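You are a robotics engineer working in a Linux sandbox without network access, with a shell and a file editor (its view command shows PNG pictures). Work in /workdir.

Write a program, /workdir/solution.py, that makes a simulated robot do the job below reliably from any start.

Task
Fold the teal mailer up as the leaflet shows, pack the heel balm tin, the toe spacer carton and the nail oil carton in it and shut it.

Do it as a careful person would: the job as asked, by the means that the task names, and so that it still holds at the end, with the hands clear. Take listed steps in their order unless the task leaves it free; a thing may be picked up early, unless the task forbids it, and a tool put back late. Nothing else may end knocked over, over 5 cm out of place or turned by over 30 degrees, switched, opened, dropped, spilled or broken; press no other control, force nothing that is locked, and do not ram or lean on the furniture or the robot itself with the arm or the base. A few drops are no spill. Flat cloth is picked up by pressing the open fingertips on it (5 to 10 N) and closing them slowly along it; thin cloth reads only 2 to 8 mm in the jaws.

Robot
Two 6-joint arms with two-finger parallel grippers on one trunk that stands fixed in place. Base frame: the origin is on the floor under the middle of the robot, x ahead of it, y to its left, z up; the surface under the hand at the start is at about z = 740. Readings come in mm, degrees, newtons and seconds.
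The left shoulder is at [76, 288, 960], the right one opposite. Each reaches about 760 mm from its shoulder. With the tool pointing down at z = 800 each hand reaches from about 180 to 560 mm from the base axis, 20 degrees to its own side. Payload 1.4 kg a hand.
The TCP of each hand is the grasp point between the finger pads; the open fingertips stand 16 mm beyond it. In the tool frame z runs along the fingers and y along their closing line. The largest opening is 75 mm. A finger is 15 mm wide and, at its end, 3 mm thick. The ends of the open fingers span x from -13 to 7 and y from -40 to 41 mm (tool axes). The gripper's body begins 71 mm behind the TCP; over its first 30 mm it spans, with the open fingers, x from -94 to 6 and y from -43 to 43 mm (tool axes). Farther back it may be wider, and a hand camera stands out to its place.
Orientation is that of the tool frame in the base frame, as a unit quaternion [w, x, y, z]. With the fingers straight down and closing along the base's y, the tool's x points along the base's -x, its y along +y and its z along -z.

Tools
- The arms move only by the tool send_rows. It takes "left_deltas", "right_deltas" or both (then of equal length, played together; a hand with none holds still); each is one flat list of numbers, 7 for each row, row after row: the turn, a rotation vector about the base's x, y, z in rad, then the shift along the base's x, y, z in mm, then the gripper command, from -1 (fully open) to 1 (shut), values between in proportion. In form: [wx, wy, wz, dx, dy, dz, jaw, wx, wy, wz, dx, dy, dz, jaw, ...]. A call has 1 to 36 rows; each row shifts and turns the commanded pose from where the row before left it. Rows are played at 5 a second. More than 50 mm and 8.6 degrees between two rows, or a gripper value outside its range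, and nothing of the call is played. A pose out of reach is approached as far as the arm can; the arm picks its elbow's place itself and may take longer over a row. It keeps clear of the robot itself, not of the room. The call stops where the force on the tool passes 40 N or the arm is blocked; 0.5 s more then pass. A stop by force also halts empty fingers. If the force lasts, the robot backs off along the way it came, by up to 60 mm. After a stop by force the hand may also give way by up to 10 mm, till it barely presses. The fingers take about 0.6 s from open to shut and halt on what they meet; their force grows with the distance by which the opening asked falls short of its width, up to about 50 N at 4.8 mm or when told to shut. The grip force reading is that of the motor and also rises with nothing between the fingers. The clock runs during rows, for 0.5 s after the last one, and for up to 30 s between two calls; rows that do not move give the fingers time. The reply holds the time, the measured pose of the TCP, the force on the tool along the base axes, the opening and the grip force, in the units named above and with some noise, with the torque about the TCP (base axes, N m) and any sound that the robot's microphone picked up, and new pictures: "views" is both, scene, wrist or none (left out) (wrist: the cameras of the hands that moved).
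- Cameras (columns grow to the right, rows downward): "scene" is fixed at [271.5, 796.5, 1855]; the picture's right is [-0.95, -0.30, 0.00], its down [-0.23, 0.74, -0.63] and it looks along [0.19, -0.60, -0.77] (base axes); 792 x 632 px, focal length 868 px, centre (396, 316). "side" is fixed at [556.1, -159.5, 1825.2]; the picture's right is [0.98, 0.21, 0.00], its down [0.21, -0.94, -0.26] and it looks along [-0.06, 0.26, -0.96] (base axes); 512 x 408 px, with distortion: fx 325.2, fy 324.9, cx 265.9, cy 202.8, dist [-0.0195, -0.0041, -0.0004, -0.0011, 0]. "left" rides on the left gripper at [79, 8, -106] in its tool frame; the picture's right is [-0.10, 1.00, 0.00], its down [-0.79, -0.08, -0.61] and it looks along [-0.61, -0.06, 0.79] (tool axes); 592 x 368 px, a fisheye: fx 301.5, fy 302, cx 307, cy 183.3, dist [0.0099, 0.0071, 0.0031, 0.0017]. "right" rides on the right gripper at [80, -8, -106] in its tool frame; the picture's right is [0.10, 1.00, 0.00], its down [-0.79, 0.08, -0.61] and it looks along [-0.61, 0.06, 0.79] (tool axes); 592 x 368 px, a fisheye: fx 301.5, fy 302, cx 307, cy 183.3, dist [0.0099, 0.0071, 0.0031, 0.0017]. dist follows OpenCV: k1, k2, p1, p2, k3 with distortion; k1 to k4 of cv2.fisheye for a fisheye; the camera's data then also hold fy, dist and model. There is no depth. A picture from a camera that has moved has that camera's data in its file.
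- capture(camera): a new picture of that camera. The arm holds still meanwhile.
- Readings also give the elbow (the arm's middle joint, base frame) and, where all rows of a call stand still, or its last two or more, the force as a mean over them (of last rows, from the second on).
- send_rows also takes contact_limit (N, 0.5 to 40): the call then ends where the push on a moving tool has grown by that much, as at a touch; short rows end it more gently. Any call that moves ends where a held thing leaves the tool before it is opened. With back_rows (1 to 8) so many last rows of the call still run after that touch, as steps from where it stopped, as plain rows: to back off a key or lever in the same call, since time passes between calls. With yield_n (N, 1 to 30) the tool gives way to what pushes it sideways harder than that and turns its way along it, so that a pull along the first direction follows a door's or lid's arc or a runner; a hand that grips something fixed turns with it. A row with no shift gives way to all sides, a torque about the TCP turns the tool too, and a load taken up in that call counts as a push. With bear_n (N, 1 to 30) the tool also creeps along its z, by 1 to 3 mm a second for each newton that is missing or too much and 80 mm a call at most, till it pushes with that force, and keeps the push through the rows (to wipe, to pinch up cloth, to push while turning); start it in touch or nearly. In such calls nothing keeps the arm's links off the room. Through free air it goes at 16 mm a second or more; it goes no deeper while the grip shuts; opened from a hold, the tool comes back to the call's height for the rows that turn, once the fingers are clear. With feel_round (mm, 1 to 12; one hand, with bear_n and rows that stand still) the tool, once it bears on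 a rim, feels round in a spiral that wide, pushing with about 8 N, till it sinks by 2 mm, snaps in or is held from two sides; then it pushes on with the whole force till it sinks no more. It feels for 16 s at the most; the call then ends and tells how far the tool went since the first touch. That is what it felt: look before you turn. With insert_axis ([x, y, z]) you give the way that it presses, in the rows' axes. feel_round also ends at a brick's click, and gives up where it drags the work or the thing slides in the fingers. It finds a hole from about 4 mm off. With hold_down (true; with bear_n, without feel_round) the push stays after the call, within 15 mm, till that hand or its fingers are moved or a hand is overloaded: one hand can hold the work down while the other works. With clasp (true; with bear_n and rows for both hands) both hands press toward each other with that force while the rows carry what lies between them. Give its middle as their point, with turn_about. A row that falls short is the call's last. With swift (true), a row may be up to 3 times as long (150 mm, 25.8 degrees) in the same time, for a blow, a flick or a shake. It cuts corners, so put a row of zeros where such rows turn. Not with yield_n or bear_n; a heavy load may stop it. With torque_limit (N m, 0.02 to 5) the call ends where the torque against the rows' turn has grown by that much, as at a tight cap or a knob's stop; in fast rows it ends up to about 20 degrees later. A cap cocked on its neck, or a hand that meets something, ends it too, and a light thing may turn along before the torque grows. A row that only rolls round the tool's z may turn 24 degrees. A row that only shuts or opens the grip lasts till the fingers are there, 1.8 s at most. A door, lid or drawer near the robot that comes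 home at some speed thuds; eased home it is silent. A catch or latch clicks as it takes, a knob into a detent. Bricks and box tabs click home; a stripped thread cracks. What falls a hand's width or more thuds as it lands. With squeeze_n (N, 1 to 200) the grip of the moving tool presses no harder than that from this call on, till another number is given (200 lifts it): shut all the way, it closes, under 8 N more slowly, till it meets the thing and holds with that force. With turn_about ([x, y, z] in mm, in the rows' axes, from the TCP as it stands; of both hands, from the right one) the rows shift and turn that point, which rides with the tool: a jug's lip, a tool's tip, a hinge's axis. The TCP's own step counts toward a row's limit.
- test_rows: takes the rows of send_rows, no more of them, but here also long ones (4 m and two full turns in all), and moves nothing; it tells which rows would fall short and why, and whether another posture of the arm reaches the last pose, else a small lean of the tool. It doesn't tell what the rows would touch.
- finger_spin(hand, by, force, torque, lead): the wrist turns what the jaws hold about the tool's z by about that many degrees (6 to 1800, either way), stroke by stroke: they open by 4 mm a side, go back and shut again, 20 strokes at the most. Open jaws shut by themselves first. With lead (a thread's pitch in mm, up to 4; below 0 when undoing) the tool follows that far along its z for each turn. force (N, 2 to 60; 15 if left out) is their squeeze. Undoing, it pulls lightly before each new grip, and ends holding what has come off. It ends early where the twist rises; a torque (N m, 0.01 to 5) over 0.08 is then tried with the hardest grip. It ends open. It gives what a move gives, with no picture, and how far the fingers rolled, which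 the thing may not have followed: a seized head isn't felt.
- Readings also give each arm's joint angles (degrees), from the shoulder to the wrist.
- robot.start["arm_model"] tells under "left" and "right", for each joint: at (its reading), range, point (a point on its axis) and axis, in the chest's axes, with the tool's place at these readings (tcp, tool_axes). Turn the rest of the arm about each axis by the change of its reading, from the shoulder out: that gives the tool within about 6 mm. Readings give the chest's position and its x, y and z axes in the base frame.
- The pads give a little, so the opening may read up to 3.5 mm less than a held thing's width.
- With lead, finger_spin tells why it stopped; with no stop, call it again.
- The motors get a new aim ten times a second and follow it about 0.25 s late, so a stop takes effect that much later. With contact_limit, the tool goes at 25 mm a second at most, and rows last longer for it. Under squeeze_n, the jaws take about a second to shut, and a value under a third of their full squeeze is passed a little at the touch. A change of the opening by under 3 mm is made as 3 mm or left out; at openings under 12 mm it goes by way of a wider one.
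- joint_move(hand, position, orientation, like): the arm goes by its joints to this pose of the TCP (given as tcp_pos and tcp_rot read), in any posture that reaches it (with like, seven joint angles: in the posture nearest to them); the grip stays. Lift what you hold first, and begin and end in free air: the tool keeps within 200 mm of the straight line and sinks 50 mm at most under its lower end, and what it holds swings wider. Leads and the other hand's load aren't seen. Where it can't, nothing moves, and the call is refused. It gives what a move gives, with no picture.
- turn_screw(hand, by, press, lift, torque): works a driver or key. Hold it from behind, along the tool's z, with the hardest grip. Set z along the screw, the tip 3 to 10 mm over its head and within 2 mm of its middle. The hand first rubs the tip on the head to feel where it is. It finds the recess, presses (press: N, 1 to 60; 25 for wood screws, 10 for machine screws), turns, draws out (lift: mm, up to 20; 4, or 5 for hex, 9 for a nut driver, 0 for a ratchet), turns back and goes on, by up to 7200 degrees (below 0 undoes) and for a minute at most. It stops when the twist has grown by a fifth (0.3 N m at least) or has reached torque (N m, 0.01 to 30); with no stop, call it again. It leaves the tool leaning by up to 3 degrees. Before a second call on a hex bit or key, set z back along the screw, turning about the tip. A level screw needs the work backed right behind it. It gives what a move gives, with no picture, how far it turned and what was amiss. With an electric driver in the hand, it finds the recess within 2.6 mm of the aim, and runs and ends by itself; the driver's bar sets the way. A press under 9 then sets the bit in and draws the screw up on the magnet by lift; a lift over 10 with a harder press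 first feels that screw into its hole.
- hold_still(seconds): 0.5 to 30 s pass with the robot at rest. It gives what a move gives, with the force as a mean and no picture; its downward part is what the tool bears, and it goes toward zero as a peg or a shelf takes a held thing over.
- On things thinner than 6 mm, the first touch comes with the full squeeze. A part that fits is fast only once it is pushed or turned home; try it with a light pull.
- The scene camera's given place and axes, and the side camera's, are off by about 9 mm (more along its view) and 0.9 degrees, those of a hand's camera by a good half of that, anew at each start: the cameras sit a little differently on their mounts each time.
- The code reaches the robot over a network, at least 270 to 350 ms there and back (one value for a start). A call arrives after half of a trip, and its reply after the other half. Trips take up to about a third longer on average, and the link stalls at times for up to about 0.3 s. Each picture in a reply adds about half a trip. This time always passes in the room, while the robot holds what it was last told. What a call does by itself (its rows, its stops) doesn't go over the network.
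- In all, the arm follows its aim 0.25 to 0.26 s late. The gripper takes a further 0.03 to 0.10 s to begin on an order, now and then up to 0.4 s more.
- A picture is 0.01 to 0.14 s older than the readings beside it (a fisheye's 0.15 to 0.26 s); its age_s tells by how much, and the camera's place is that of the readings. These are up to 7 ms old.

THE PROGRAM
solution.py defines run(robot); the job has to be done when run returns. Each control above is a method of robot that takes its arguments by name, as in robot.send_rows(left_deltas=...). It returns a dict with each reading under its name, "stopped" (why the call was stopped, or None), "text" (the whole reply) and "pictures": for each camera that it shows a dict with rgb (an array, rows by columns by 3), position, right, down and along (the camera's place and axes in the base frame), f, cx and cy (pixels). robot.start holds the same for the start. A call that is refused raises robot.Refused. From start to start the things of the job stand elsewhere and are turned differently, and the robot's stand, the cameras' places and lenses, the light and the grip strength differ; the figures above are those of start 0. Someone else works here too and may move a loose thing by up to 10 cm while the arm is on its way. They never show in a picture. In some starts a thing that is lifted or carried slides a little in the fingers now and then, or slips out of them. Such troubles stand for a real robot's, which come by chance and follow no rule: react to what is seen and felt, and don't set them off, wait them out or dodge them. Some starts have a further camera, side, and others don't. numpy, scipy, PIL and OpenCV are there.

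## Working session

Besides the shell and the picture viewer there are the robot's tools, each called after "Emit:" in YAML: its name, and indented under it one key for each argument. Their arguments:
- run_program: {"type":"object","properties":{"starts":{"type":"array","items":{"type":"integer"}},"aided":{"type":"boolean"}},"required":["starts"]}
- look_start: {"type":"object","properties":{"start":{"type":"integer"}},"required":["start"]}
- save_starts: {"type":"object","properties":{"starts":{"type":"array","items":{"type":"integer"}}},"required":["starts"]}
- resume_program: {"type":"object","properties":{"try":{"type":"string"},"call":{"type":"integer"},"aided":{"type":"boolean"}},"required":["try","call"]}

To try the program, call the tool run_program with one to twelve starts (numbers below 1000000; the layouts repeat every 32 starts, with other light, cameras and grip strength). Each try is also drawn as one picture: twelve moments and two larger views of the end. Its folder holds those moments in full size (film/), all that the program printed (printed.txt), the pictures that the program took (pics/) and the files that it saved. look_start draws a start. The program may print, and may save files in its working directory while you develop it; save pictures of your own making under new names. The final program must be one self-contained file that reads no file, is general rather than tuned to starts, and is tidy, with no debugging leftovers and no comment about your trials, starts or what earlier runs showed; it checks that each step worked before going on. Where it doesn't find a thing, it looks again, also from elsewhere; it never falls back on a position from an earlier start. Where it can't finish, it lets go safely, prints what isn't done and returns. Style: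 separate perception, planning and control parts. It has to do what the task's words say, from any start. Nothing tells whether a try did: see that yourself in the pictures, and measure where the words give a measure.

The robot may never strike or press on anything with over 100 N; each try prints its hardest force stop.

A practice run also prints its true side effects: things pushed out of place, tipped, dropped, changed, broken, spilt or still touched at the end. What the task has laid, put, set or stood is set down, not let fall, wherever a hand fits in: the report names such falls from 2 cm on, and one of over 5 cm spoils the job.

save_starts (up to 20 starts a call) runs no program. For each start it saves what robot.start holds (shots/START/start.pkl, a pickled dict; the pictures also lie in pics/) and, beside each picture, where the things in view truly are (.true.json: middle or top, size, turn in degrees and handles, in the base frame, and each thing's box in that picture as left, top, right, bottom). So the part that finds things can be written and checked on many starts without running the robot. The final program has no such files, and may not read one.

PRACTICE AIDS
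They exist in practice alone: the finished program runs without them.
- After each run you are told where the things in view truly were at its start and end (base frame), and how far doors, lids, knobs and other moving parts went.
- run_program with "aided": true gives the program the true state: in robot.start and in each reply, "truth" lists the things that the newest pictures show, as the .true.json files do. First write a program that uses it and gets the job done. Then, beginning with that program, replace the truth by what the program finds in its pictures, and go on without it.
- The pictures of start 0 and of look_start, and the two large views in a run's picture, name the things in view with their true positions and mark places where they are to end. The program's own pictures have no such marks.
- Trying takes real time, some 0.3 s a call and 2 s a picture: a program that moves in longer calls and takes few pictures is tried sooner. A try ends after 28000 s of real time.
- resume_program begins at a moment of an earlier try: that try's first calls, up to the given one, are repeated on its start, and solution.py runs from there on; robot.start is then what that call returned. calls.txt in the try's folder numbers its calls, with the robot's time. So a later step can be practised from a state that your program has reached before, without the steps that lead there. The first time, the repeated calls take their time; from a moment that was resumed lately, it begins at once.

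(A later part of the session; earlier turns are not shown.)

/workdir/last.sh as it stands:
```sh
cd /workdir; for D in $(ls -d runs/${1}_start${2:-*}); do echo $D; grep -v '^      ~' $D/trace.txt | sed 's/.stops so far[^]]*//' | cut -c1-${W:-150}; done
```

Emit:
run_program:
  starts: [0,5,8,14,16,17,18,20]
  aided: true

```text
start 0: the program ran to its end; ended at 821 s after 356 calls; force stops 0; side effects: none; picture: runs/059_start0/film.png
truly, at the start (base frame, mm): teal mailer middle [357.0, 34.0, 741.0], turned -76.0 degrees; heel balm tin middle [579.0, -226.0, 756.0], turned 132.0 degrees; teal mailer inside top [360.0, 35.0, 743.0], turned -76.0 degrees; toe spacer carton middle [524.0, -285.0, 756.0], turned 137.0 degrees; nail oil carton middle [473.0, -340.0, 757.0], turned 142.0 degrees; teal mailer front wall middle [266.0, 12.0, 741.0], turned to 0.0 degrees (shut 90.0, open 0.0); teal mailer left outer wall middle [325.0, 165.0, 741.0], turned to 0.0 degrees (shut 90.0, open 0.0); teal mailer left front ear middle [237.0, 136.0, 741.0], turned to -0.0 degrees (shut 90.0, open 0.0); teal mailer back wall middle [447.0, 56.0, 741.0], turned to -0.0 degrees (shut 90.0, open 0.0); teal mailer left wall top middle [316.0, 199.0, 741.0], turned to 0.0 degrees (shut 90.0, open 0.0); teal mailer left back ear middle [415.0, 180.0, 741.0], turned to 0.0 degrees (shut 90.0, open 0.0); teal mailer left inner wall middle [308.0, 232.0, 741.0], turned to 0.0 degrees (shut 90.0, open 0.0); teal mailer right outer wall middle [389.0, -97.0, 741.0], turned to 0.0 degrees (shut 90.0, open 0.0); teal mailer right front ear middle [298.0, -111.0, 741.0], turned to -0.0 degrees (shut 90.0, open 0.0); teal mailer right inner wall middle [405.0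, -164.0, 741.0], turned to 0.0 degrees (shut 90.0, open 0.0); teal mailer right back ear middle [476.0, -68.0, 741.0], turned to 0.0 degrees (shut 90.0, open 0.0)
truly, at the end (base frame, mm): teal mailer middle [383.0, 88.0, 741.0], turned -84.0 degrees; heel balm tin middle [381.0, 87.0, 752.0], turned -168.0 degrees; teal mailer inside top [387.0, 89.0, 743.0], turned -84.0 degrees; toe spacer carton middle [395.0, 30.0, 751.0], turned -170.0 degrees; nail oil carton middle [380.0, 143.0, 752.0], turned -173.0 degrees; teal mailer left wall top middle [373.0, 188.0, 805.0], turned to 88.8 degrees (shut 90.0, open 0.0); teal mailer left outer wall middle [372.0, 191.0, 773.0], turned to 89.6 degrees (shut 90.0, open 0.0); teal mailer left front ear middle [339.0, 184.0, 772.0], turned to 89.5 degrees (shut 90.0, open 0.0); teal mailer left lid wing middle [374.0, 180.0, 779.0], turned to 90.7 degrees (shut 90.0, open 0.0); teal mailer left inner wall middle [373.0, 184.0, 774.0], turned to 90.6 degrees (shut 90.0, open 0.0); teal mailer left back ear middle [406.0, 191.0, 771.0], turned to 89.6 degrees (shut 90.0, open 0.0); order board middle [526.0, -283.0, 744.0], turned 137.0 degrees; teal mailer lid middle [383.0, 88.0, 802.0], turned to 91.1 degrees (shut 90.0, open 0.0); teal mailer front wall middle [321.0, 82.0, 773.0], turned to 89.2 degrees (shut 90.0, open 0.0); teal mailer tuck flap middle [324.0, 82.0, 772.0], turned to 88.5 degrees (shut 90.0, open 0.0); teal mailer back wall middle [443.0, 94.0, 773.0], turned to 91.1 degrees (shut 90.0, open 0.0)
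truly, parts that move: teal mailer front wall turns from 90 (shut) to 0 (open) degrees: 0 at the start, 0 to 144 on the way, 89.2 at the end; teal mailer left outer wall turns from 90 (shut) to 0 (open) degrees: 0 at the start, 0 to 90.4 on the way, 89.6 at the end; teal mailer left front ear turns from 90 (shut) to 0 (open) degrees: -0 at the start, -12.8 to 166.9 on the way, 89.5 at the end; teal mailer back wall turns from 90 (shut) to 0 (open) degrees: -0 at the start, -0 to 158.3 on the way, 91.1 at the end; teal mailer left wall top turns from 90 (shut) to 0 (open) degrees: 0 at the start, -0.1 to 98.2 on the way, 88.8 at the end; teal mailer left back ear turns from 90 (shut) to 0 (open) degrees: 0 at the start, -59.8 to 154.4 on the way, 89.6 at the end; teal mailer left inner wall turns from 90 (shut) to 0 (open) degrees: 0 at the start, 0 to 109.3 on the way, 90.6 at the end; teal mailer right outer wall turns from 90 (shut) to 0 (open) degrees: 0 at the start, 0 to 90.4 on the way, 89.6 at the end
UNDONE []
wall 12:56:18 13:27:20 calls 356 time 819.4 real 1862

start 5: the program ran to its end; ended at 900 s after 380 calls; force stops 0; side effects: none; picture: runs/059_start5/film.png
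truly, at the start (base frame, mm): teal mailer middle [393.0, 211.0, 741.0], turned -78.0 degrees; heel balm tin middle [478.0, -283.0, 756.0], turned 33.0 degrees; teal mailer inside top [397.0, 212.0, 743.0], turned -78.0 degrees; toe spacer carton middle [428.0, -219.0, 756.0], turned 38.0 degrees; nail oil carton middle [382.0, -160.0, 757.0], turned 43.0 degrees; teal mailer right front ear middle [331.0, 67.0, 741.0], turned to -0.0 degrees (shut 90.0, open 0.0); teal mailer front wall middle [302.0, 191.0, 741.0], turned to 0.0 degrees (shut 90.0, open 0.0); teal mailer right outer wall middle [422.0, 80.0, 741.0], turned to 0.0 degrees (shut 90.0, open 0.0); teal mailer right wall top middle [429.0, 45.0, 741.0], turned to 0.0 degrees (shut 90.0, open 0.0); teal mailer right inner wall middle [437.0, 12.0, 741.0], turned to 0.0 degrees (shut 90.0, open 0.0); order board middle [430.0, -221.0, 744.0], turned 38.0 degrees; teal mailer right back ear middle [510.0, 107.0, 741.0], turned to 0.0 degrees (shut 90.0, open 0.0); teal mailer left front ear middle [276.0, 316.0, 741.0], turned to -0.0 degrees (shut 90.0, open 0.0); teal mailer back wall middle [484.0, 231.0, 741.0], turned to -0.0 degrees (shut 90.0, open 0.0); teal mailer left outer wall middle [363.0, 343.0, 741.0], turned to 0.0 degrees (shut 90.0, open 0.0); teal mailer left wall top middle [356.0, 377.0, 741.0], turned to 0.0 degrees (shut 90.0, open 0.0)
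truly, at the end (base frame, mm): teal mailer middle [376.0, 82.0, 741.0], turned -84.0 degrees; heel balm tin middle [376.0, 84.0, 751.0], turned 16.0 degrees; teal mailer inside top [380.0, 83.0, 743.0], turned -84.0 degrees; toe spacer carton middle [386.0, 24.0, 751.0], turned 7.0 degrees; nail oil carton middle [380.0, 136.0, 752.0], turned 6.0 degrees; teal mailer left wall top middle [366.0, 182.0, 805.0], turned to 89.9 degrees (shut 90.0, open 0.0); teal mailer left outer wall middle [365.0, 185.0, 773.0], turned to 89.6 degrees (shut 90.0, open 0.0); teal mailer left front ear middle [332.0, 178.0, 772.0], turned to 89.5 degrees (shut 90.0, open 0.0); teal mailer left lid wing middle [367.0, 173.0, 779.0], turned to 90.9 degrees (shut 90.0, open 0.0); teal mailer left inner wall middle [366.0, 178.0, 774.0], turned to 89.4 degrees (shut 90.0, open 0.0); teal mailer left back ear middle [399.0, 185.0, 771.0], turned to 89.6 degrees (shut 90.0, open 0.0); order board middle [430.0, -222.0, 744.0], turned 38.0 degrees; teal mailer lid middle [376.0, 82.0, 802.0], turned to 91.0 degrees (shut 90.0, open 0.0); teal mailer front wall middle [314.0, 76.0, 773.0], turned to 89.2 degrees (shut 90.0, open 0.0); teal mailer tuck flap middle [317.0, 76.0, 772.0], turned to 88.6 degrees (shut 90.0, open 0.0); teal mailer back wall middle [436.0, 88.0, 773.0], turned to 91.2 degrees (shut 90.0, open 0.0)
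truly, parts that move: teal mailer right front ear turns from 90 (shut) to 0 (open) degrees: -0 at the start, -13.4 to 168.6 on the way, 89.5 at the end; teal mailer front wall turns from 90 (shut) to 0 (open) degrees: 0 at the start, 0 to 144.4 on the way, 89.2 at the end; teal mailer right outer wall turns from 90 (shut) to 0 (open) degrees: 0 at the start, 0 to 90.4 on the way, 89.6 at the end; teal mailer right wall top turns from 90 (shut) to 0 (open) degrees: 0 at the start, 0 to 96 on the way, 88.2 at the end; teal mailer right inner wall turns from 90 (shut) to 0 (open) degrees: 0 at the start, 0 to 110.8 on the way, 91.2 at the end; teal mailer right back ear turns from 90 (shut) to 0 (open) degrees: 0 at the start, -65.1 to 155.9 on the way, 89.5 at the end; teal mailer left front ear turns from 90 (shut) to 0 (open) degrees: -0 at the start, -13.4 to 170 on the way, 89.5 at the end; teal mailer back wall turns from 90 (shut) to 0 (open) degrees: -0 at the start, -0.1 to 159.8 on the way, 91.2 at the end
UNDONE []
wall 12:56:18 13:31:24 calls 380 time 897.6 real 2106

start 8: the program ran to its end; ended at 1080 s after 411 calls; force stops 0; side effects: none; picture: runs/059_start8/film.png
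truly, at the start (base frame, mm): teal mailer middle [355.0, 279.0, 741.0], turned -89.0 degrees; heel balm tin middle [345.0, -125.0, 756.0], turned -76.0 degrees; teal mailer inside top [359.0, 279.0, 743.0], turned -89.0 degrees; toe spacer carton middle [421.0, -98.0, 756.0], turned -70.0 degrees; nail oil carton middle [492.0, -73.0, 757.0], turned -65.0 degrees; teal mailer front wall middle [262.0, 278.0, 741.0], turned to 0.0 degrees (shut 90.0, open 0.0); teal mailer back wall middle [448.0, 280.0, 741.0], turned to -0.0 degrees (shut 90.0, open 0.0); teal mailer left outer wall middle [353.0, 414.0, 741.0], turned to 0.0 degrees (shut 90.0, open 0.0); teal mailer left front ear middle [262.0, 405.0, 741.0], turned to 0.0 degrees (shut 90.0, open 0.0); teal mailer right outer wall middle [356.0, 144.0, 741.0], turned to 0.0 degrees (shut 90.0, open 0.0); teal mailer right front ear middle [264.0, 150.0, 741.0], turned to 0.0 degrees (shut 90.0, open 0.0); teal mailer left wall top middle [353.0, 448.0, 741.0], turned to 0.0 degrees (shut 90.0, open 0.0); teal mailer left back ear middle [445.0, 407.0, 741.0], turned to 0.0 degrees (shut 90.0, open 0.0); teal mailer right wall top middle [356.0, 109.0, 741.0], turned to 0.0 degrees (shut 90.0, open 0.0); teal mailer right back ear middle [448.0, 152.0, 741.0], turned to 0.0 degrees (shut 90.0, open 0.0); teal mailer left inner wall middle [352.0, 483.0, 741.0], turned to 0.0 degrees (shut 90.0, open 0.0)
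truly, at the end (base frame, mm): teal mailer middle [418.0, 93.0, 741.0], turned -80.0 degrees; heel balm tin middle [414.0, 91.0, 752.0], turned 25.0 degrees; teal mailer inside top [422.0, 94.0, 743.0], turned -80.0 degrees; toe spacer carton middle [429.0, 38.0, 751.0], turned -174.0 degrees; nail oil carton middle [418.0, 147.0, 752.0], turned -167.0 degrees; teal mailer left lid wing middle [402.0, 184.0, 825.0], turned to 89.9 degrees (shut 90.0, open 0.0); teal mailer left wall top middle [401.0, 192.0, 805.0], turned to 86.7 degrees (shut 90.0, open 0.0); teal mailer left front ear middle [368.0, 186.0, 771.0], turned to 89.6 degrees (shut 90.0, open 0.0); teal mailer left outer wall middle [401.0, 195.0, 773.0], turned to 89.6 degrees (shut 90.0, open 0.0); teal mailer left inner wall middle [402.0, 188.0, 774.0], turned to 92.6 degrees (shut 90.0, open 0.0); teal mailer tuck flap middle [362.0, 84.0, 870.0], turned to 60.0 degrees (shut 90.0, open 0.0); teal mailer left back ear middle [435.0, 198.0, 772.0], turned to 89.5 degrees (shut 90.0, open 0.0); teal mailer lid middle [433.0, 96.0, 842.0], turned to 50.7 degrees (shut 90.0, open 0.0); teal mailer front wall middle [358.0, 83.0, 773.0], turned to 90.6 degrees (shut 90.0, open 0.0); order board middle [419.0, -99.0, 744.0], turned -70.0 degrees; teal mailer back wall middle [479.0, 104.0, 773.0], turned to 90.2 degrees (shut 90.0, open 0.0)
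truly, parts that move: teal mailer front wall turns from 90 (shut) to 0 (open) degrees: 0 at the start, 0 to 144.3 on the way, 90.6 at the end; teal mailer back wall turns from 90 (shut) to 0 (open) degrees: -0 at the start, -0 to 160.3 on the way, 90.2 at the end; teal mailer left outer wall turns from 90 (shut) to 0 (open) degrees: 0 at the start, 0 to 90.4 on the way, 89.6 at the end; teal mailer left front ear turns from 90 (shut) to 0 (open) degrees: 0 at the start, -13.3 to 163.2 on the way, 89.6 at the end; teal mailer right outer wall turns from 90 (shut) to 0 (open) degrees: 0 at the start, 0 to 90.4 on the way, 89.6 at the end; teal mailer right front ear turns from 90 (shut) to 0 (open) degrees: 0 at the start, -13.3 to 169.4 on the way, 89.6 at the end; teal mailer left wall top turns from 90 (shut) to 0 (open) degrees: 0 at the start, 0 to 98.2 on the way, 86.7 at the end; teal mailer left back ear turns from 90 (shut) to 0 (open) degrees: 0 at the start, -66.9 to 159.2 on the way, 89.5 at the end
shut the lid: no hand can slide the mailer
shut the lid: no hand can slide the mailer
shut the lid: no hand can slide the mailer
shut the lid: no hand can slide the mailer
shut the lid: no hand can slide the mailer
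shut the lid: no hand can slide the mailer
shut the lid: no hand can slide the mailer
stopped
wall 12:56:19 13:36:39 calls 411 time 922.3 real 2420

start 14: the program ran to its end; ended at 1099 s after 483 calls; force stops 0; side effects: none; picture: runs/059_start14/film.png
truly, at the start (base frame, mm): teal mailer middle [333.0, 173.0, 741.0], turned -104.0 degrees; heel balm tin middle [294.0, -322.0, 756.0], turned -15.0 degrees; teal mailer inside top [337.0, 172.0, 743.0], turned -104.0 degrees; toe spacer carton middle [307.0, -242.0, 756.0], turned -9.0 degrees; nail oil carton middle [320.0, -168.0, 757.0], turned -4.0 degrees; order board middle [307.0, -245.0, 744.0], turned -9.0 degrees; teal mailer right front ear middle [214.0, 71.0, 741.0], turned to -0.0 degrees (shut 90.0, open 0.0); teal mailer right outer wall middle [301.0, 42.0, 741.0], turned to 0.0 degrees (shut 90.0, open 0.0); teal mailer right inner wall middle [285.0, -26.0, 741.0], turned to 0.0 degrees (shut 90.0, open 0.0); teal mailer right wall top middle [293.0, 8.0, 741.0], turned to 0.0 degrees (shut 90.0, open 0.0); teal mailer front wall middle [243.0, 195.0, 741.0], turned to 0.0 degrees (shut 90.0, open 0.0); teal mailer right back ear middle [392.0, 28.0, 741.0], turned to 0.0 degrees (shut 90.0, open 0.0); teal mailer back wall middle [424.0, 151.0, 741.0], turned to -0.0 degrees (shut 90.0, open 0.0); teal mailer right lid wing middle [486.0, 17.0, 741.0], turned to 0.0 degrees (shut 90.0, open 0.0); teal mailer left front ear middle [274.0, 318.0, 741.0], turned to -0.0 degrees (shut 90.0, open 0.0); teal mailer left outer wall middle [365.0, 304.0, 741.0], turned to 0.0 degrees (shut 90.0, open 0.0)
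truly, at the end (base frame, mm): teal mailer middle [384.0, 75.0, 741.0], turned -86.0 degrees; heel balm tin middle [386.0, 85.0, 752.0], turned 120.0 degrees; toe spacer carton middle [390.0, 21.0, 751.0], turned 4.0 degrees; nail oil carton middle [378.0, 129.0, 752.0], turned 3.0 degrees; teal mailer left wall top middle [377.0, 175.0, 805.0], turned to 81.8 degrees (shut 90.0, open 0.0); order board middle [307.0, -245.0, 744.0], turned -9.0 degrees; teal mailer left outer wall middle [377.0, 178.0, 773.0], turned to 89.6 degrees (shut 90.0, open 0.0); teal mailer left front ear middle [343.0, 173.0, 772.0], turned to 89.5 degrees (shut 90.0, open 0.0); teal mailer left lid wing middle [378.0, 166.0, 779.0], turned to 91.1 degrees (shut 90.0, open 0.0); teal mailer left inner wall middle [378.0, 171.0, 774.0], turned to 97.5 degrees (shut 90.0, open 0.0); teal mailer left back ear middle [411.0, 177.0, 771.0], turned to 89.6 degrees (shut 90.0, open 0.0); teal mailer lid middle [384.0, 75.0, 802.0], turned to 91.0 degrees (shut 90.0, open 0.0); teal mailer front wall middle [322.0, 71.0, 773.0], turned to 89.2 degrees (shut 90.0, open 0.0); teal mailer tuck flap middle [325.0, 71.0, 772.0], turned to 88.6 degrees (shut 90.0, open 0.0); teal mailer back wall middle [444.0, 79.0, 773.0], turned to 91.2 degrees (shut 90.0, open 0.0); teal mailer right wall top middle [390.0, -25.0, 805.0], turned to 81.9 degrees (shut 90.0, open 0.0)
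truly, parts that move: teal mailer right front ear turns from 90 (shut) to 0 (open) degrees: -0 at the start, -13 to 168.2 on the way, 89.5 at the end; teal mailer right outer wall turns from 90 (shut) to 0 (open) degrees: 0 at the start, 0 to 90.4 on the way, 89.6 at the end; teal mailer right inner wall turns from 90 (shut) to 0 (open) degrees: 0 at the start, 0 to 109.6 on the way, 97.4 at the end; teal mailer right wall top turns from 90 (shut) to 0 (open) degrees: 0 at the start, 0 to 94.4 on the way, 81.9 at the end; teal mailer front wall turns from 90 (shut) to 0 (open) degrees: 0 at the start, 0 to 144.2 on the way, 89.2 at the end; teal mailer right back ear turns from 90 (shut) to 0 (open) degrees: 0 at the start, -75.4 to 154.3 on the way, 89.5 at the end; teal mailer back wall turns from 90 (shut) to 0 (open) degrees: -0 at the start, -0.1 to 161.9 on the way, 91.2 at the end; teal mailer right lid wing turns from 90 (shut) to 0 (open) degrees: 0 at the start, 0 to 171.9 on the way, 91.4 at the end
pack the toe spacer carton: the right arm was stopped: out of reach
pack the toe spacer carton: the right arm was stopped: out of reach
pack the toe spacer carton: the right arm was stopped: out of reach
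pack the toe spacer carton: the right arm was stopped: out of reach
pack the toe spacer carton: the toe spacer carton is not where it was
pack the nail oil carton: the right arm was stopped: out of reach
pack the nail oil carton: the nail oil carton is not where it was
pack the nail oil carton: the right arm was stopped: out of reach
pack the nail oil carton: the nail oil carton is not where it was
UNDONE []
wall 12:56:19 13:33:49 calls 483 time 1097.2 real 2250

start 16: the program ran to its end; ended at 832 s after 354 calls; force stops 0; side effects: none; picture: runs/059_start16/film.png
truly, at the start (base frame, mm): teal mailer middle [390.0, 177.0, 741.0], turned -86.0 degrees; heel balm tin middle [477.0, -246.0, 756.0], turned 48.0 degrees; teal mailer inside top [394.0, 178.0, 743.0], turned -86.0 degrees; toe spacer carton middle [412.0, -197.0, 756.0], turned 53.0 degrees; nail oil carton middle [352.0, -152.0, 757.0], turned 58.0 degrees; order board middle [415.0, -199.0, 744.0], turned 53.0 degrees; teal mailer front wall middle [297.0, 171.0, 741.0], turned to 0.0 degrees (shut 90.0, open 0.0); teal mailer right front ear middle [306.0, 44.0, 741.0], turned to -0.0 degrees (shut 90.0, open 0.0); teal mailer right inner wall middle [403.0, -26.0, 741.0], turned to 0.0 degrees (shut 90.0, open 0.0); teal mailer right outer wall middle [398.0, 43.0, 741.0], turned to 0.0 degrees (shut 90.0, open 0.0); teal mailer right wall top middle [401.0, 8.0, 741.0], turned to 0.0 degrees (shut 90.0, open 0.0); teal mailer right back ear middle [489.0, 56.0, 741.0], turned to 0.0 degrees (shut 90.0, open 0.0); teal mailer back wall middle [482.0, 184.0, 741.0], turned to -0.0 degrees (shut 90.0, open 0.0); teal mailer left front ear middle [290.0, 299.0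, 741.0], turned to -0.0 degrees (shut 90.0, open 0.0); teal mailer left outer wall middle [381.0, 312.0, 741.0], turned to 0.0 degrees (shut 90.0, open 0.0); teal mailer left wall top middle [378.0, 347.0, 741.0], turned to 0.0 degrees (shut 90.0, open 0.0)
truly, at the end (base frame, mm): teal mailer middle [387.0, 89.0, 741.0], turned -84.0 degrees; heel balm tin middle [381.0, 92.0, 752.0], turned 4.0 degrees; toe spacer carton middle [400.0, 35.0, 751.0], turned 6.0 degrees; nail oil carton middle [383.0, 146.0, 752.0], turned 4.0 degrees; teal mailer left wall top middle [377.0, 189.0, 805.0], turned to 85.0 degrees (shut 90.0, open 0.0); teal mailer left outer wall middle [376.0, 192.0, 773.0], turned to 89.6 degrees (shut 90.0, open 0.0); teal mailer left front ear middle [342.0, 186.0, 772.0], turned to 89.5 degrees (shut 90.0, open 0.0); teal mailer left lid wing middle [378.0, 181.0, 779.0], turned to 89.1 degrees (shut 90.0, open 0.0); teal mailer left inner wall middle [377.0, 185.0, 774.0], turned to 94.4 degrees (shut 90.0, open 0.0); teal mailer left back ear middle [410.0, 192.0, 771.0], turned to 89.6 degrees (shut 90.0, open 0.0); order board middle [415.0, -199.0, 744.0], turned 53.0 degrees; teal mailer lid middle [387.0, 89.0, 802.0], turned to 91.0 degrees (shut 90.0, open 0.0); teal mailer front wall middle [325.0, 83.0, 773.0], turned to 89.2 degrees (shut 90.0, open 0.0); teal mailer tuck flap middle [328.0, 83.0, 772.0], turned to 88.6 degrees (shut 90.0, open 0.0); teal mailer back wall middle [447.0, 95.0, 773.0], turned to 91.2 degrees (shut 90.0, open 0.0); teal mailer right wall top middle [397.0, -10.0, 805.0], turned to 83.2 degrees (shut 90.0, open 0.0)
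truly, parts that move: teal mailer front wall turns from 90 (shut) to 0 (open) degrees: 0 at the start, 0 to 144.4 on the way, 89.2 at the end; teal mailer right front ear turns from 90 (shut) to 0 (open) degrees: -0 at the start, -13.4 to 169.5 on the way, 89.5 at the end; teal mailer right inner wall turns from 90 (shut) to 0 (open) degrees: 0 at the start, 0 to 110.5 on the way, 96.1 at the end; teal mailer right outer wall turns from 90 (shut) to 0 (open) degrees: 0 at the start, 0 to 90.4 on the way, 89.6 at the end; teal mailer right wall top turns from 90 (shut) to 0 (open) degrees: 0 at the start, 0 to 90.1 on the way, 83.2 at the end; teal mailer right back ear turns from 90 (shut) to 0 (open) degrees: 0 at the start, -74.7 to 152.6 on the way, 89.5 at the end; teal mailer back wall turns from 90 (shut) to 0 (open) degrees: -0 at the start, -0.2 to 161.9 on the way, 91.2 at the end; teal mailer left front ear turns from 90 (shut) to 0 (open) degrees: -0 at the start, -13.4 to 164.7 on the way, 89.5 at the end
UNDONE []
wall 12:55:52 13:28:54 calls 354 time 830.0 real 1982

start 17: the program ran to its end; ended at 945 s after 405 calls; force stops 0; side effects: none; picture: runs/059_start17/film.png
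truly, at the start (base frame, mm): teal mailer middle [461.0, 253.0, 741.0], turned -126.0 degrees; heel balm tin middle [540.0, -80.0, 756.0], turned 113.0 degrees; teal mailer inside top [464.0, 250.0, 743.0], turned -126.0 degrees; toe spacer carton middle [468.0, -118.0, 756.0], turned 118.0 degrees; nail oil carton middle [402.0, -153.0, 757.0], turned 123.0 degrees; teal mailer right front ear middle [312.0, 203.0, 741.0], turned to -0.0 degrees (shut 90.0, open 0.0); teal mailer right outer wall middle [382.0, 143.0, 741.0], turned to 0.0 degrees (shut 90.0, open 0.0); teal mailer front wall middle [385.0, 307.0, 741.0], turned to 0.0 degrees (shut 90.0, open 0.0); teal mailer right wall top middle [362.0, 115.0, 741.0], turned to 0.0 degrees (shut 90.0, open 0.0); teal mailer right inner wall middle [342.0, 87.0, 741.0], turned to 0.0 degrees (shut 90.0, open 0.0); teal mailer right back ear middle [461.0, 96.0, 741.0], turned to 0.0 degrees (shut 90.0, open 0.0); teal mailer back wall middle [536.0, 198.0, 741.0], turned to -0.0 degrees (shut 90.0, open 0.0); teal mailer left front ear middle [460.0, 410.0, 741.0], turned to -0.0 degrees (shut 90.0, open 0.0); teal mailer left outer wall middle [539.0, 362.0, 741.0], turned to 0.0 degrees (shut 90.0, open 0.0); teal mailer right lid wing middle [544.0, 51.0, 741.0], turned to 0.0 degrees (shut 90.0, open 0.0); teal mailer left wall top middle [560.0, 391.0, 741.0], turned to 0.0 degrees (shut 90.0, open 0.0)
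truly, at the end (base frame, mm): teal mailer middle [391.0, 89.0, 741.0], turned -85.0 degrees; heel balm tin middle [385.0, 85.0, 752.0], turned 84.0 degrees; teal mailer inside top [395.0, 89.0, 743.0], turned -85.0 degrees; toe spacer carton middle [399.0, 28.0, 751.0], turned 6.0 degrees; nail oil carton middle [391.0, 138.0, 752.0], turned 4.0 degrees; teal mailer left wall top middle [382.0, 188.0, 805.0], turned to 80.9 degrees (shut 90.0, open 0.0); teal mailer left outer wall middle [382.0, 192.0, 773.0], turned to 89.6 degrees (shut 90.0, open 0.0); teal mailer left front ear middle [348.0, 185.0, 772.0], turned to 89.5 degrees (shut 90.0, open 0.0); teal mailer left lid wing middle [383.0, 180.0, 779.0], turned to 89.9 degrees (shut 90.0, open 0.0); teal mailer left inner wall middle [383.0, 185.0, 775.0], turned to 98.4 degrees (shut 90.0, open 0.0); teal mailer left back ear middle [416.0, 191.0, 771.0], turned to 89.6 degrees (shut 90.0, open 0.0); teal mailer lid middle [392.0, 89.0, 802.0], turned to 91.0 degrees (shut 90.0, open 0.0); teal mailer front wall middle [330.0, 83.0, 773.0], turned to 89.2 degrees (shut 90.0, open 0.0); teal mailer tuck flap middle [333.0, 83.0, 772.0], turned to 88.6 degrees (shut 90.0, open 0.0); teal mailer back wall middle [452.0, 94.0, 773.0], turned to 91.2 degrees (shut 90.0, open 0.0); order board middle [471.0, -116.0, 744.0], turned 118.0 degrees
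truly, parts that move: teal mailer right front ear turns from 90 (shut) to 0 (open) degrees: -0 at the start, -14.2 to 164.1 on the way, 89.5 at the end; teal mailer right outer wall turns from 90 (shut) to 0 (open) degrees: 0 at the start, 0 to 90.4 on the way, 89.6 at the end; teal mailer front wall turns from 90 (shut) to 0 (open) degrees: 0 at the start, 0 to 144.8 on the way, 89.2 at the end; teal mailer right wall top turns from 90 (shut) to 0 (open) degrees: 0 at the start, 0 to 94 on the way, 83.3 at the end; teal mailer right inner wall turns from 90 (shut) to 0 (open) degrees: 0 at the start, 0 to 110.5 on the way, 96 at the end; teal mailer right back ear turns from 90 (shut) to 0 (open) degrees: 0 at the start, -52.2 to 155 on the way, 89.5 at the end; teal mailer back wall turns from 90 (shut) to 0 (open) degrees: -0 at the start, -0.1 to 155.8 on the way, 91.2 at the end; teal mailer left front ear turns from 90 (shut) to 0 (open) degrees: -0 at the start, -14.1 to 164.5 on the way, 89.5 at the end
UNDONE []
wall 12:55:53 13:31:12 calls 405 time 943.2 real 2119

start 18: the program ran to its end; ended at 932 s after 380 calls; force stops 0; side effects: none; picture: runs/059_start18/film.png
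truly, at the start (base frame, mm): teal mailer middle [464.0, 138.0, 741.0], turned -92.0 degrees; heel balm tin middle [558.0, -162.0, 756.0], turned 170.0 degrees; teal mailer inside top [468.0, 138.0, 743.0], turned -92.0 degrees; toe spacer carton middle [551.0, -243.0, 756.0], turned 175.0 degrees; nail oil carton middle [545.0, -317.0, 757.0], turned -180.0 degrees; teal mailer right front ear middle [368.0, 14.0, 741.0], turned to 0.0 degrees (shut 90.0, open 0.0); teal mailer front wall middle [372.0, 142.0, 741.0], turned to 0.0 degrees (shut 90.0, open 0.0); teal mailer right outer wall middle [459.0, 3.0, 741.0], turned to 0.0 degrees (shut 90.0, open 0.0); teal mailer left front ear middle [377.0, 269.0, 741.0], turned to 0.0 degrees (shut 90.0, open 0.0); teal mailer right wall top middle [458.0, -31.0, 741.0], turned to 0.0 degrees (shut 90.0, open 0.0); teal mailer right inner wall middle [457.0, -66.0, 741.0], turned to 0.0 degrees (shut 90.0, open 0.0); teal mailer left outer wall middle [469.0, 273.0, 741.0], turned to 0.0 degrees (shut 90.0, open 0.0); teal mailer right back ear middle [551.0, 8.0, 741.0], turned to 0.0 degrees (shut 90.0, open 0.0); teal mailer back wall middle [557.0, 135.0, 741.0], turned to -0.0 degrees (shut 90.0, open 0.0); teal mailer left wall top middle [471.0, 308.0, 741.0], turned to 0.0 degrees (shut 90.0, open 0.0); teal mailer left inner wall middle [472.0, 342.0, 741.0], turned to 0.0 degrees (shut 90.0, open 0.0)
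truly, at the end (base frame, mm): teal mailer middle [421.0, 95.0, 741.0], turned -88.0 degrees; heel balm tin middle [420.0, 89.0, 752.0], turned -141.0 degrees; teal mailer inside top [425.0, 96.0, 743.0], turned -88.0 degrees; toe spacer carton middle [434.0, 35.0, 751.0], turned 178.0 degrees; nail oil carton middle [431.0, 144.0, 752.0], turned -173.0 degrees; teal mailer left wall top middle [418.0, 196.0, 805.0], turned to 89.5 degrees (shut 90.0, open 0.0); teal mailer left front ear middle [384.0, 194.0, 772.0], turned to 89.5 degrees (shut 90.0, open 0.0); teal mailer left outer wall middle [418.0, 199.0, 773.0], turned to 89.6 degrees (shut 90.0, open 0.0); teal mailer left lid wing middle [418.0, 187.0, 779.0], turned to 90.8 degrees (shut 90.0, open 0.0); teal mailer left inner wall middle [418.0, 192.0, 774.0], turned to 89.9 degrees (shut 90.0, open 0.0); teal mailer left back ear middle [451.0, 196.0, 771.0], turned to 89.6 degrees (shut 90.0, open 0.0); teal mailer lid middle [421.0, 95.0, 802.0], turned to 91.0 degrees (shut 90.0, open 0.0); order board middle [552.0, -240.0, 744.0], turned 175.0 degrees; teal mailer front wall middle [359.0, 94.0, 773.0], turned to 89.2 degrees (shut 90.0, open 0.0); teal mailer tuck flap middle [362.0, 94.0, 772.0], turned to 88.6 degrees (shut 90.0, open 0.0); teal mailer back wall middle [482.0, 97.0, 773.0], turned to 91.2 degrees (shut 90.0, open 0.0)
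truly, parts that move: teal mailer right front ear turns from 90 (shut) to 0 (open) degrees: 0 at the start, -13.4 to 170.3 on the way, 89.5 at the end; teal mailer front wall turns from 90 (shut) to 0 (open) degrees: 0 at the start, 0 to 144.3 on the way, 89.2 at the end; teal mailer right outer wall turns from 90 (shut) to 0 (open) degrees: 0 at the start, 0 to 90.4 on the way, 89.6 at the end; teal mailer left front ear turns from 90 (shut) to 0 (open) degrees: 0 at the start, -13.3 to 168.9 on the way, 89.5 at the end; teal mailer right wall top turns from 90 (shut) to 0 (open) degrees: 0 at the start, 0 to 98.1 on the way, 89.6 at the end; teal mailer right inner wall turns from 90 (shut) to 0 (open) degrees: 0 at the start, 0 to 110.9 on the way, 89.7 at the end; teal mailer left outer wall turns from 90 (shut) to 0 (open) degrees: 0 at the start, -2.1 to 90.4 on the way, 89.6 at the end; teal mailer right back ear turns from 90 (shut) to 0 (open) degrees: 0 at the start, -66.3 to 158.6 on the way, 89.6 at the end
pack the heel balm tin: the heel balm tin has moved
UNDONE []
wall 12:55:52 13:33:05 calls 380 time 929.8 real 2232

start 20: the program ran to its end; ended at 929 s after 377 calls; force stops 0; side effects: none; picture: runs/059_start20/film.png
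truly, at the start (base frame, mm): teal mailer middle [365.0, -18.0, 741.0], turned -123.0 degrees; heel balm tin middle [386.0, -335.0, 756.0], turned 82.0 degrees; teal mailer inside top [368.0, -20.0, 743.0], turned -123.0 degrees; toe spacer carton middle [306.0, -332.0, 756.0], turned 88.0 degrees; nail oil carton middle [231.0, -328.0, 757.0], turned 93.0 degrees; teal mailer right front ear middle [218.0, -74.0, 741.0], turned to -0.0 degrees (shut 90.0, open 0.0); order board middle [309.0, -332.0, 744.0], turned 87.0 degrees; teal mailer right outer wall middle [291.0, -131.0, 741.0], turned to 0.0 degrees (shut 90.0, open 0.0); teal mailer front wall middle [287.0, 33.0, 741.0], turned to 0.0 degrees (shut 90.0, open 0.0); teal mailer right wall top middle [272.0, -160.0, 741.0], turned to 0.0 degrees (shut 90.0, open 0.0); teal mailer right inner wall middle [253.0, -189.0, 741.0], turned to 0.0 degrees (shut 90.0, open 0.0); teal mailer right back ear middle [372.0, -175.0, 741.0], turned to 0.0 degrees (shut 90.0, open 0.0); teal mailer back wall middle [443.0, -69.0, 741.0], turned to -0.0 degrees (shut 90.0, open 0.0); teal mailer left front ear middle [358.0, 139.0, 741.0], turned to -0.0 degrees (shut 90.0, open 0.0); teal mailer left outer wall middle [439.0, 95.0, 741.0], turned to 0.0 degrees (shut 90.0, open 0.0); teal mailer right lid wing middle [457.0, -216.0, 741.0], turned to 0.0 degrees (shut 90.0, open 0.0)
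truly, at the end (base frame, mm): teal mailer middle [413.0, 81.0, 741.0], turned -74.0 degrees; heel balm tin middle [416.0, 74.0, 752.0], turned 103.0 degrees; teal mailer inside top [417.0, 82.0, 743.0], turned -74.0 degrees; toe spacer carton middle [440.0, 23.0, 751.0], turned -167.0 degrees; nail oil carton middle [409.0, 131.0, 752.0], turned -165.0 degrees; order board middle [309.0, -332.0, 744.0], turned 87.0 degrees; teal mailer left wall top middle [386.0, 177.0, 805.0], turned to 89.9 degrees (shut 90.0, open 0.0); teal mailer left outer wall middle [385.0, 181.0, 773.0], turned to 89.6 degrees (shut 90.0, open 0.0); teal mailer left front ear middle [353.0, 168.0, 772.0], turned to 89.5 degrees (shut 90.0, open 0.0); teal mailer left lid wing middle [388.0, 170.0, 779.0], turned to 89.7 degrees (shut 90.0, open 0.0); teal mailer left inner wall middle [387.0, 174.0, 774.0], turned to 89.5 degrees (shut 90.0, open 0.0); teal mailer left back ear middle [418.0, 187.0, 771.0], turned to 89.6 degrees (shut 90.0, open 0.0); teal mailer lid middle [414.0, 81.0, 802.0], turned to 91.4 degrees (shut 90.0, open 0.0); teal mailer front wall middle [354.0, 64.0, 773.0], turned to 89.3 degrees (shut 90.0, open 0.0); teal mailer tuck flap middle [357.0, 65.0, 772.0], turned to 88.2 degrees (shut 90.0, open 0.0); teal mailer right wall top middle [441.0, -15.0, 805.0], turned to 84.3 degrees (shut 90.0, open 0.0)
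truly, parts that move: teal mailer right front ear turns from 90 (shut) to 0 (open) degrees: -0 at the start, -14.9 to 167.9 on the way, 89.5 at the end; teal mailer right outer wall turns from 90 (shut) to 0 (open) degrees: 0 at the start, 0 to 90.4 on the way, 89.6 at the end; teal mailer front wall turns from 90 (shut) to 0 (open) degrees: 0 at the start, 0 to 145.2 on the way, 89.3 at the end; teal mailer right wall top turns from 90 (shut) to 0 (open) degrees: 0 at the start, 0 to 93.2 on the way, 84.3 at the end; teal mailer right inner wall turns from 90 (shut) to 0 (open) degrees: 0 at the start, 0 to 110.6 on the way, 95 at the end; teal mailer right back ear turns from 90 (shut) to 0 (open) degrees: 0 at the start, -75.2 to 153.2 on the way, 89.6 at the end; teal mailer back wall turns from 90 (shut) to 0 (open) degrees: -0 at the start, -0.1 to 162.2 on the way, 90.8 at the end; teal mailer left front ear turns from 90 (shut) to 0 (open) degrees: -0 at the start, -14.9 to 169.1 on the way, 89.5 at the end
shut the lid: no hand can slide the mailer
shut the lid: no hand can slide the mailer
UNDONE []
wall 12:55:53 13:30:46 calls 377 time 927.0 real 2094
```

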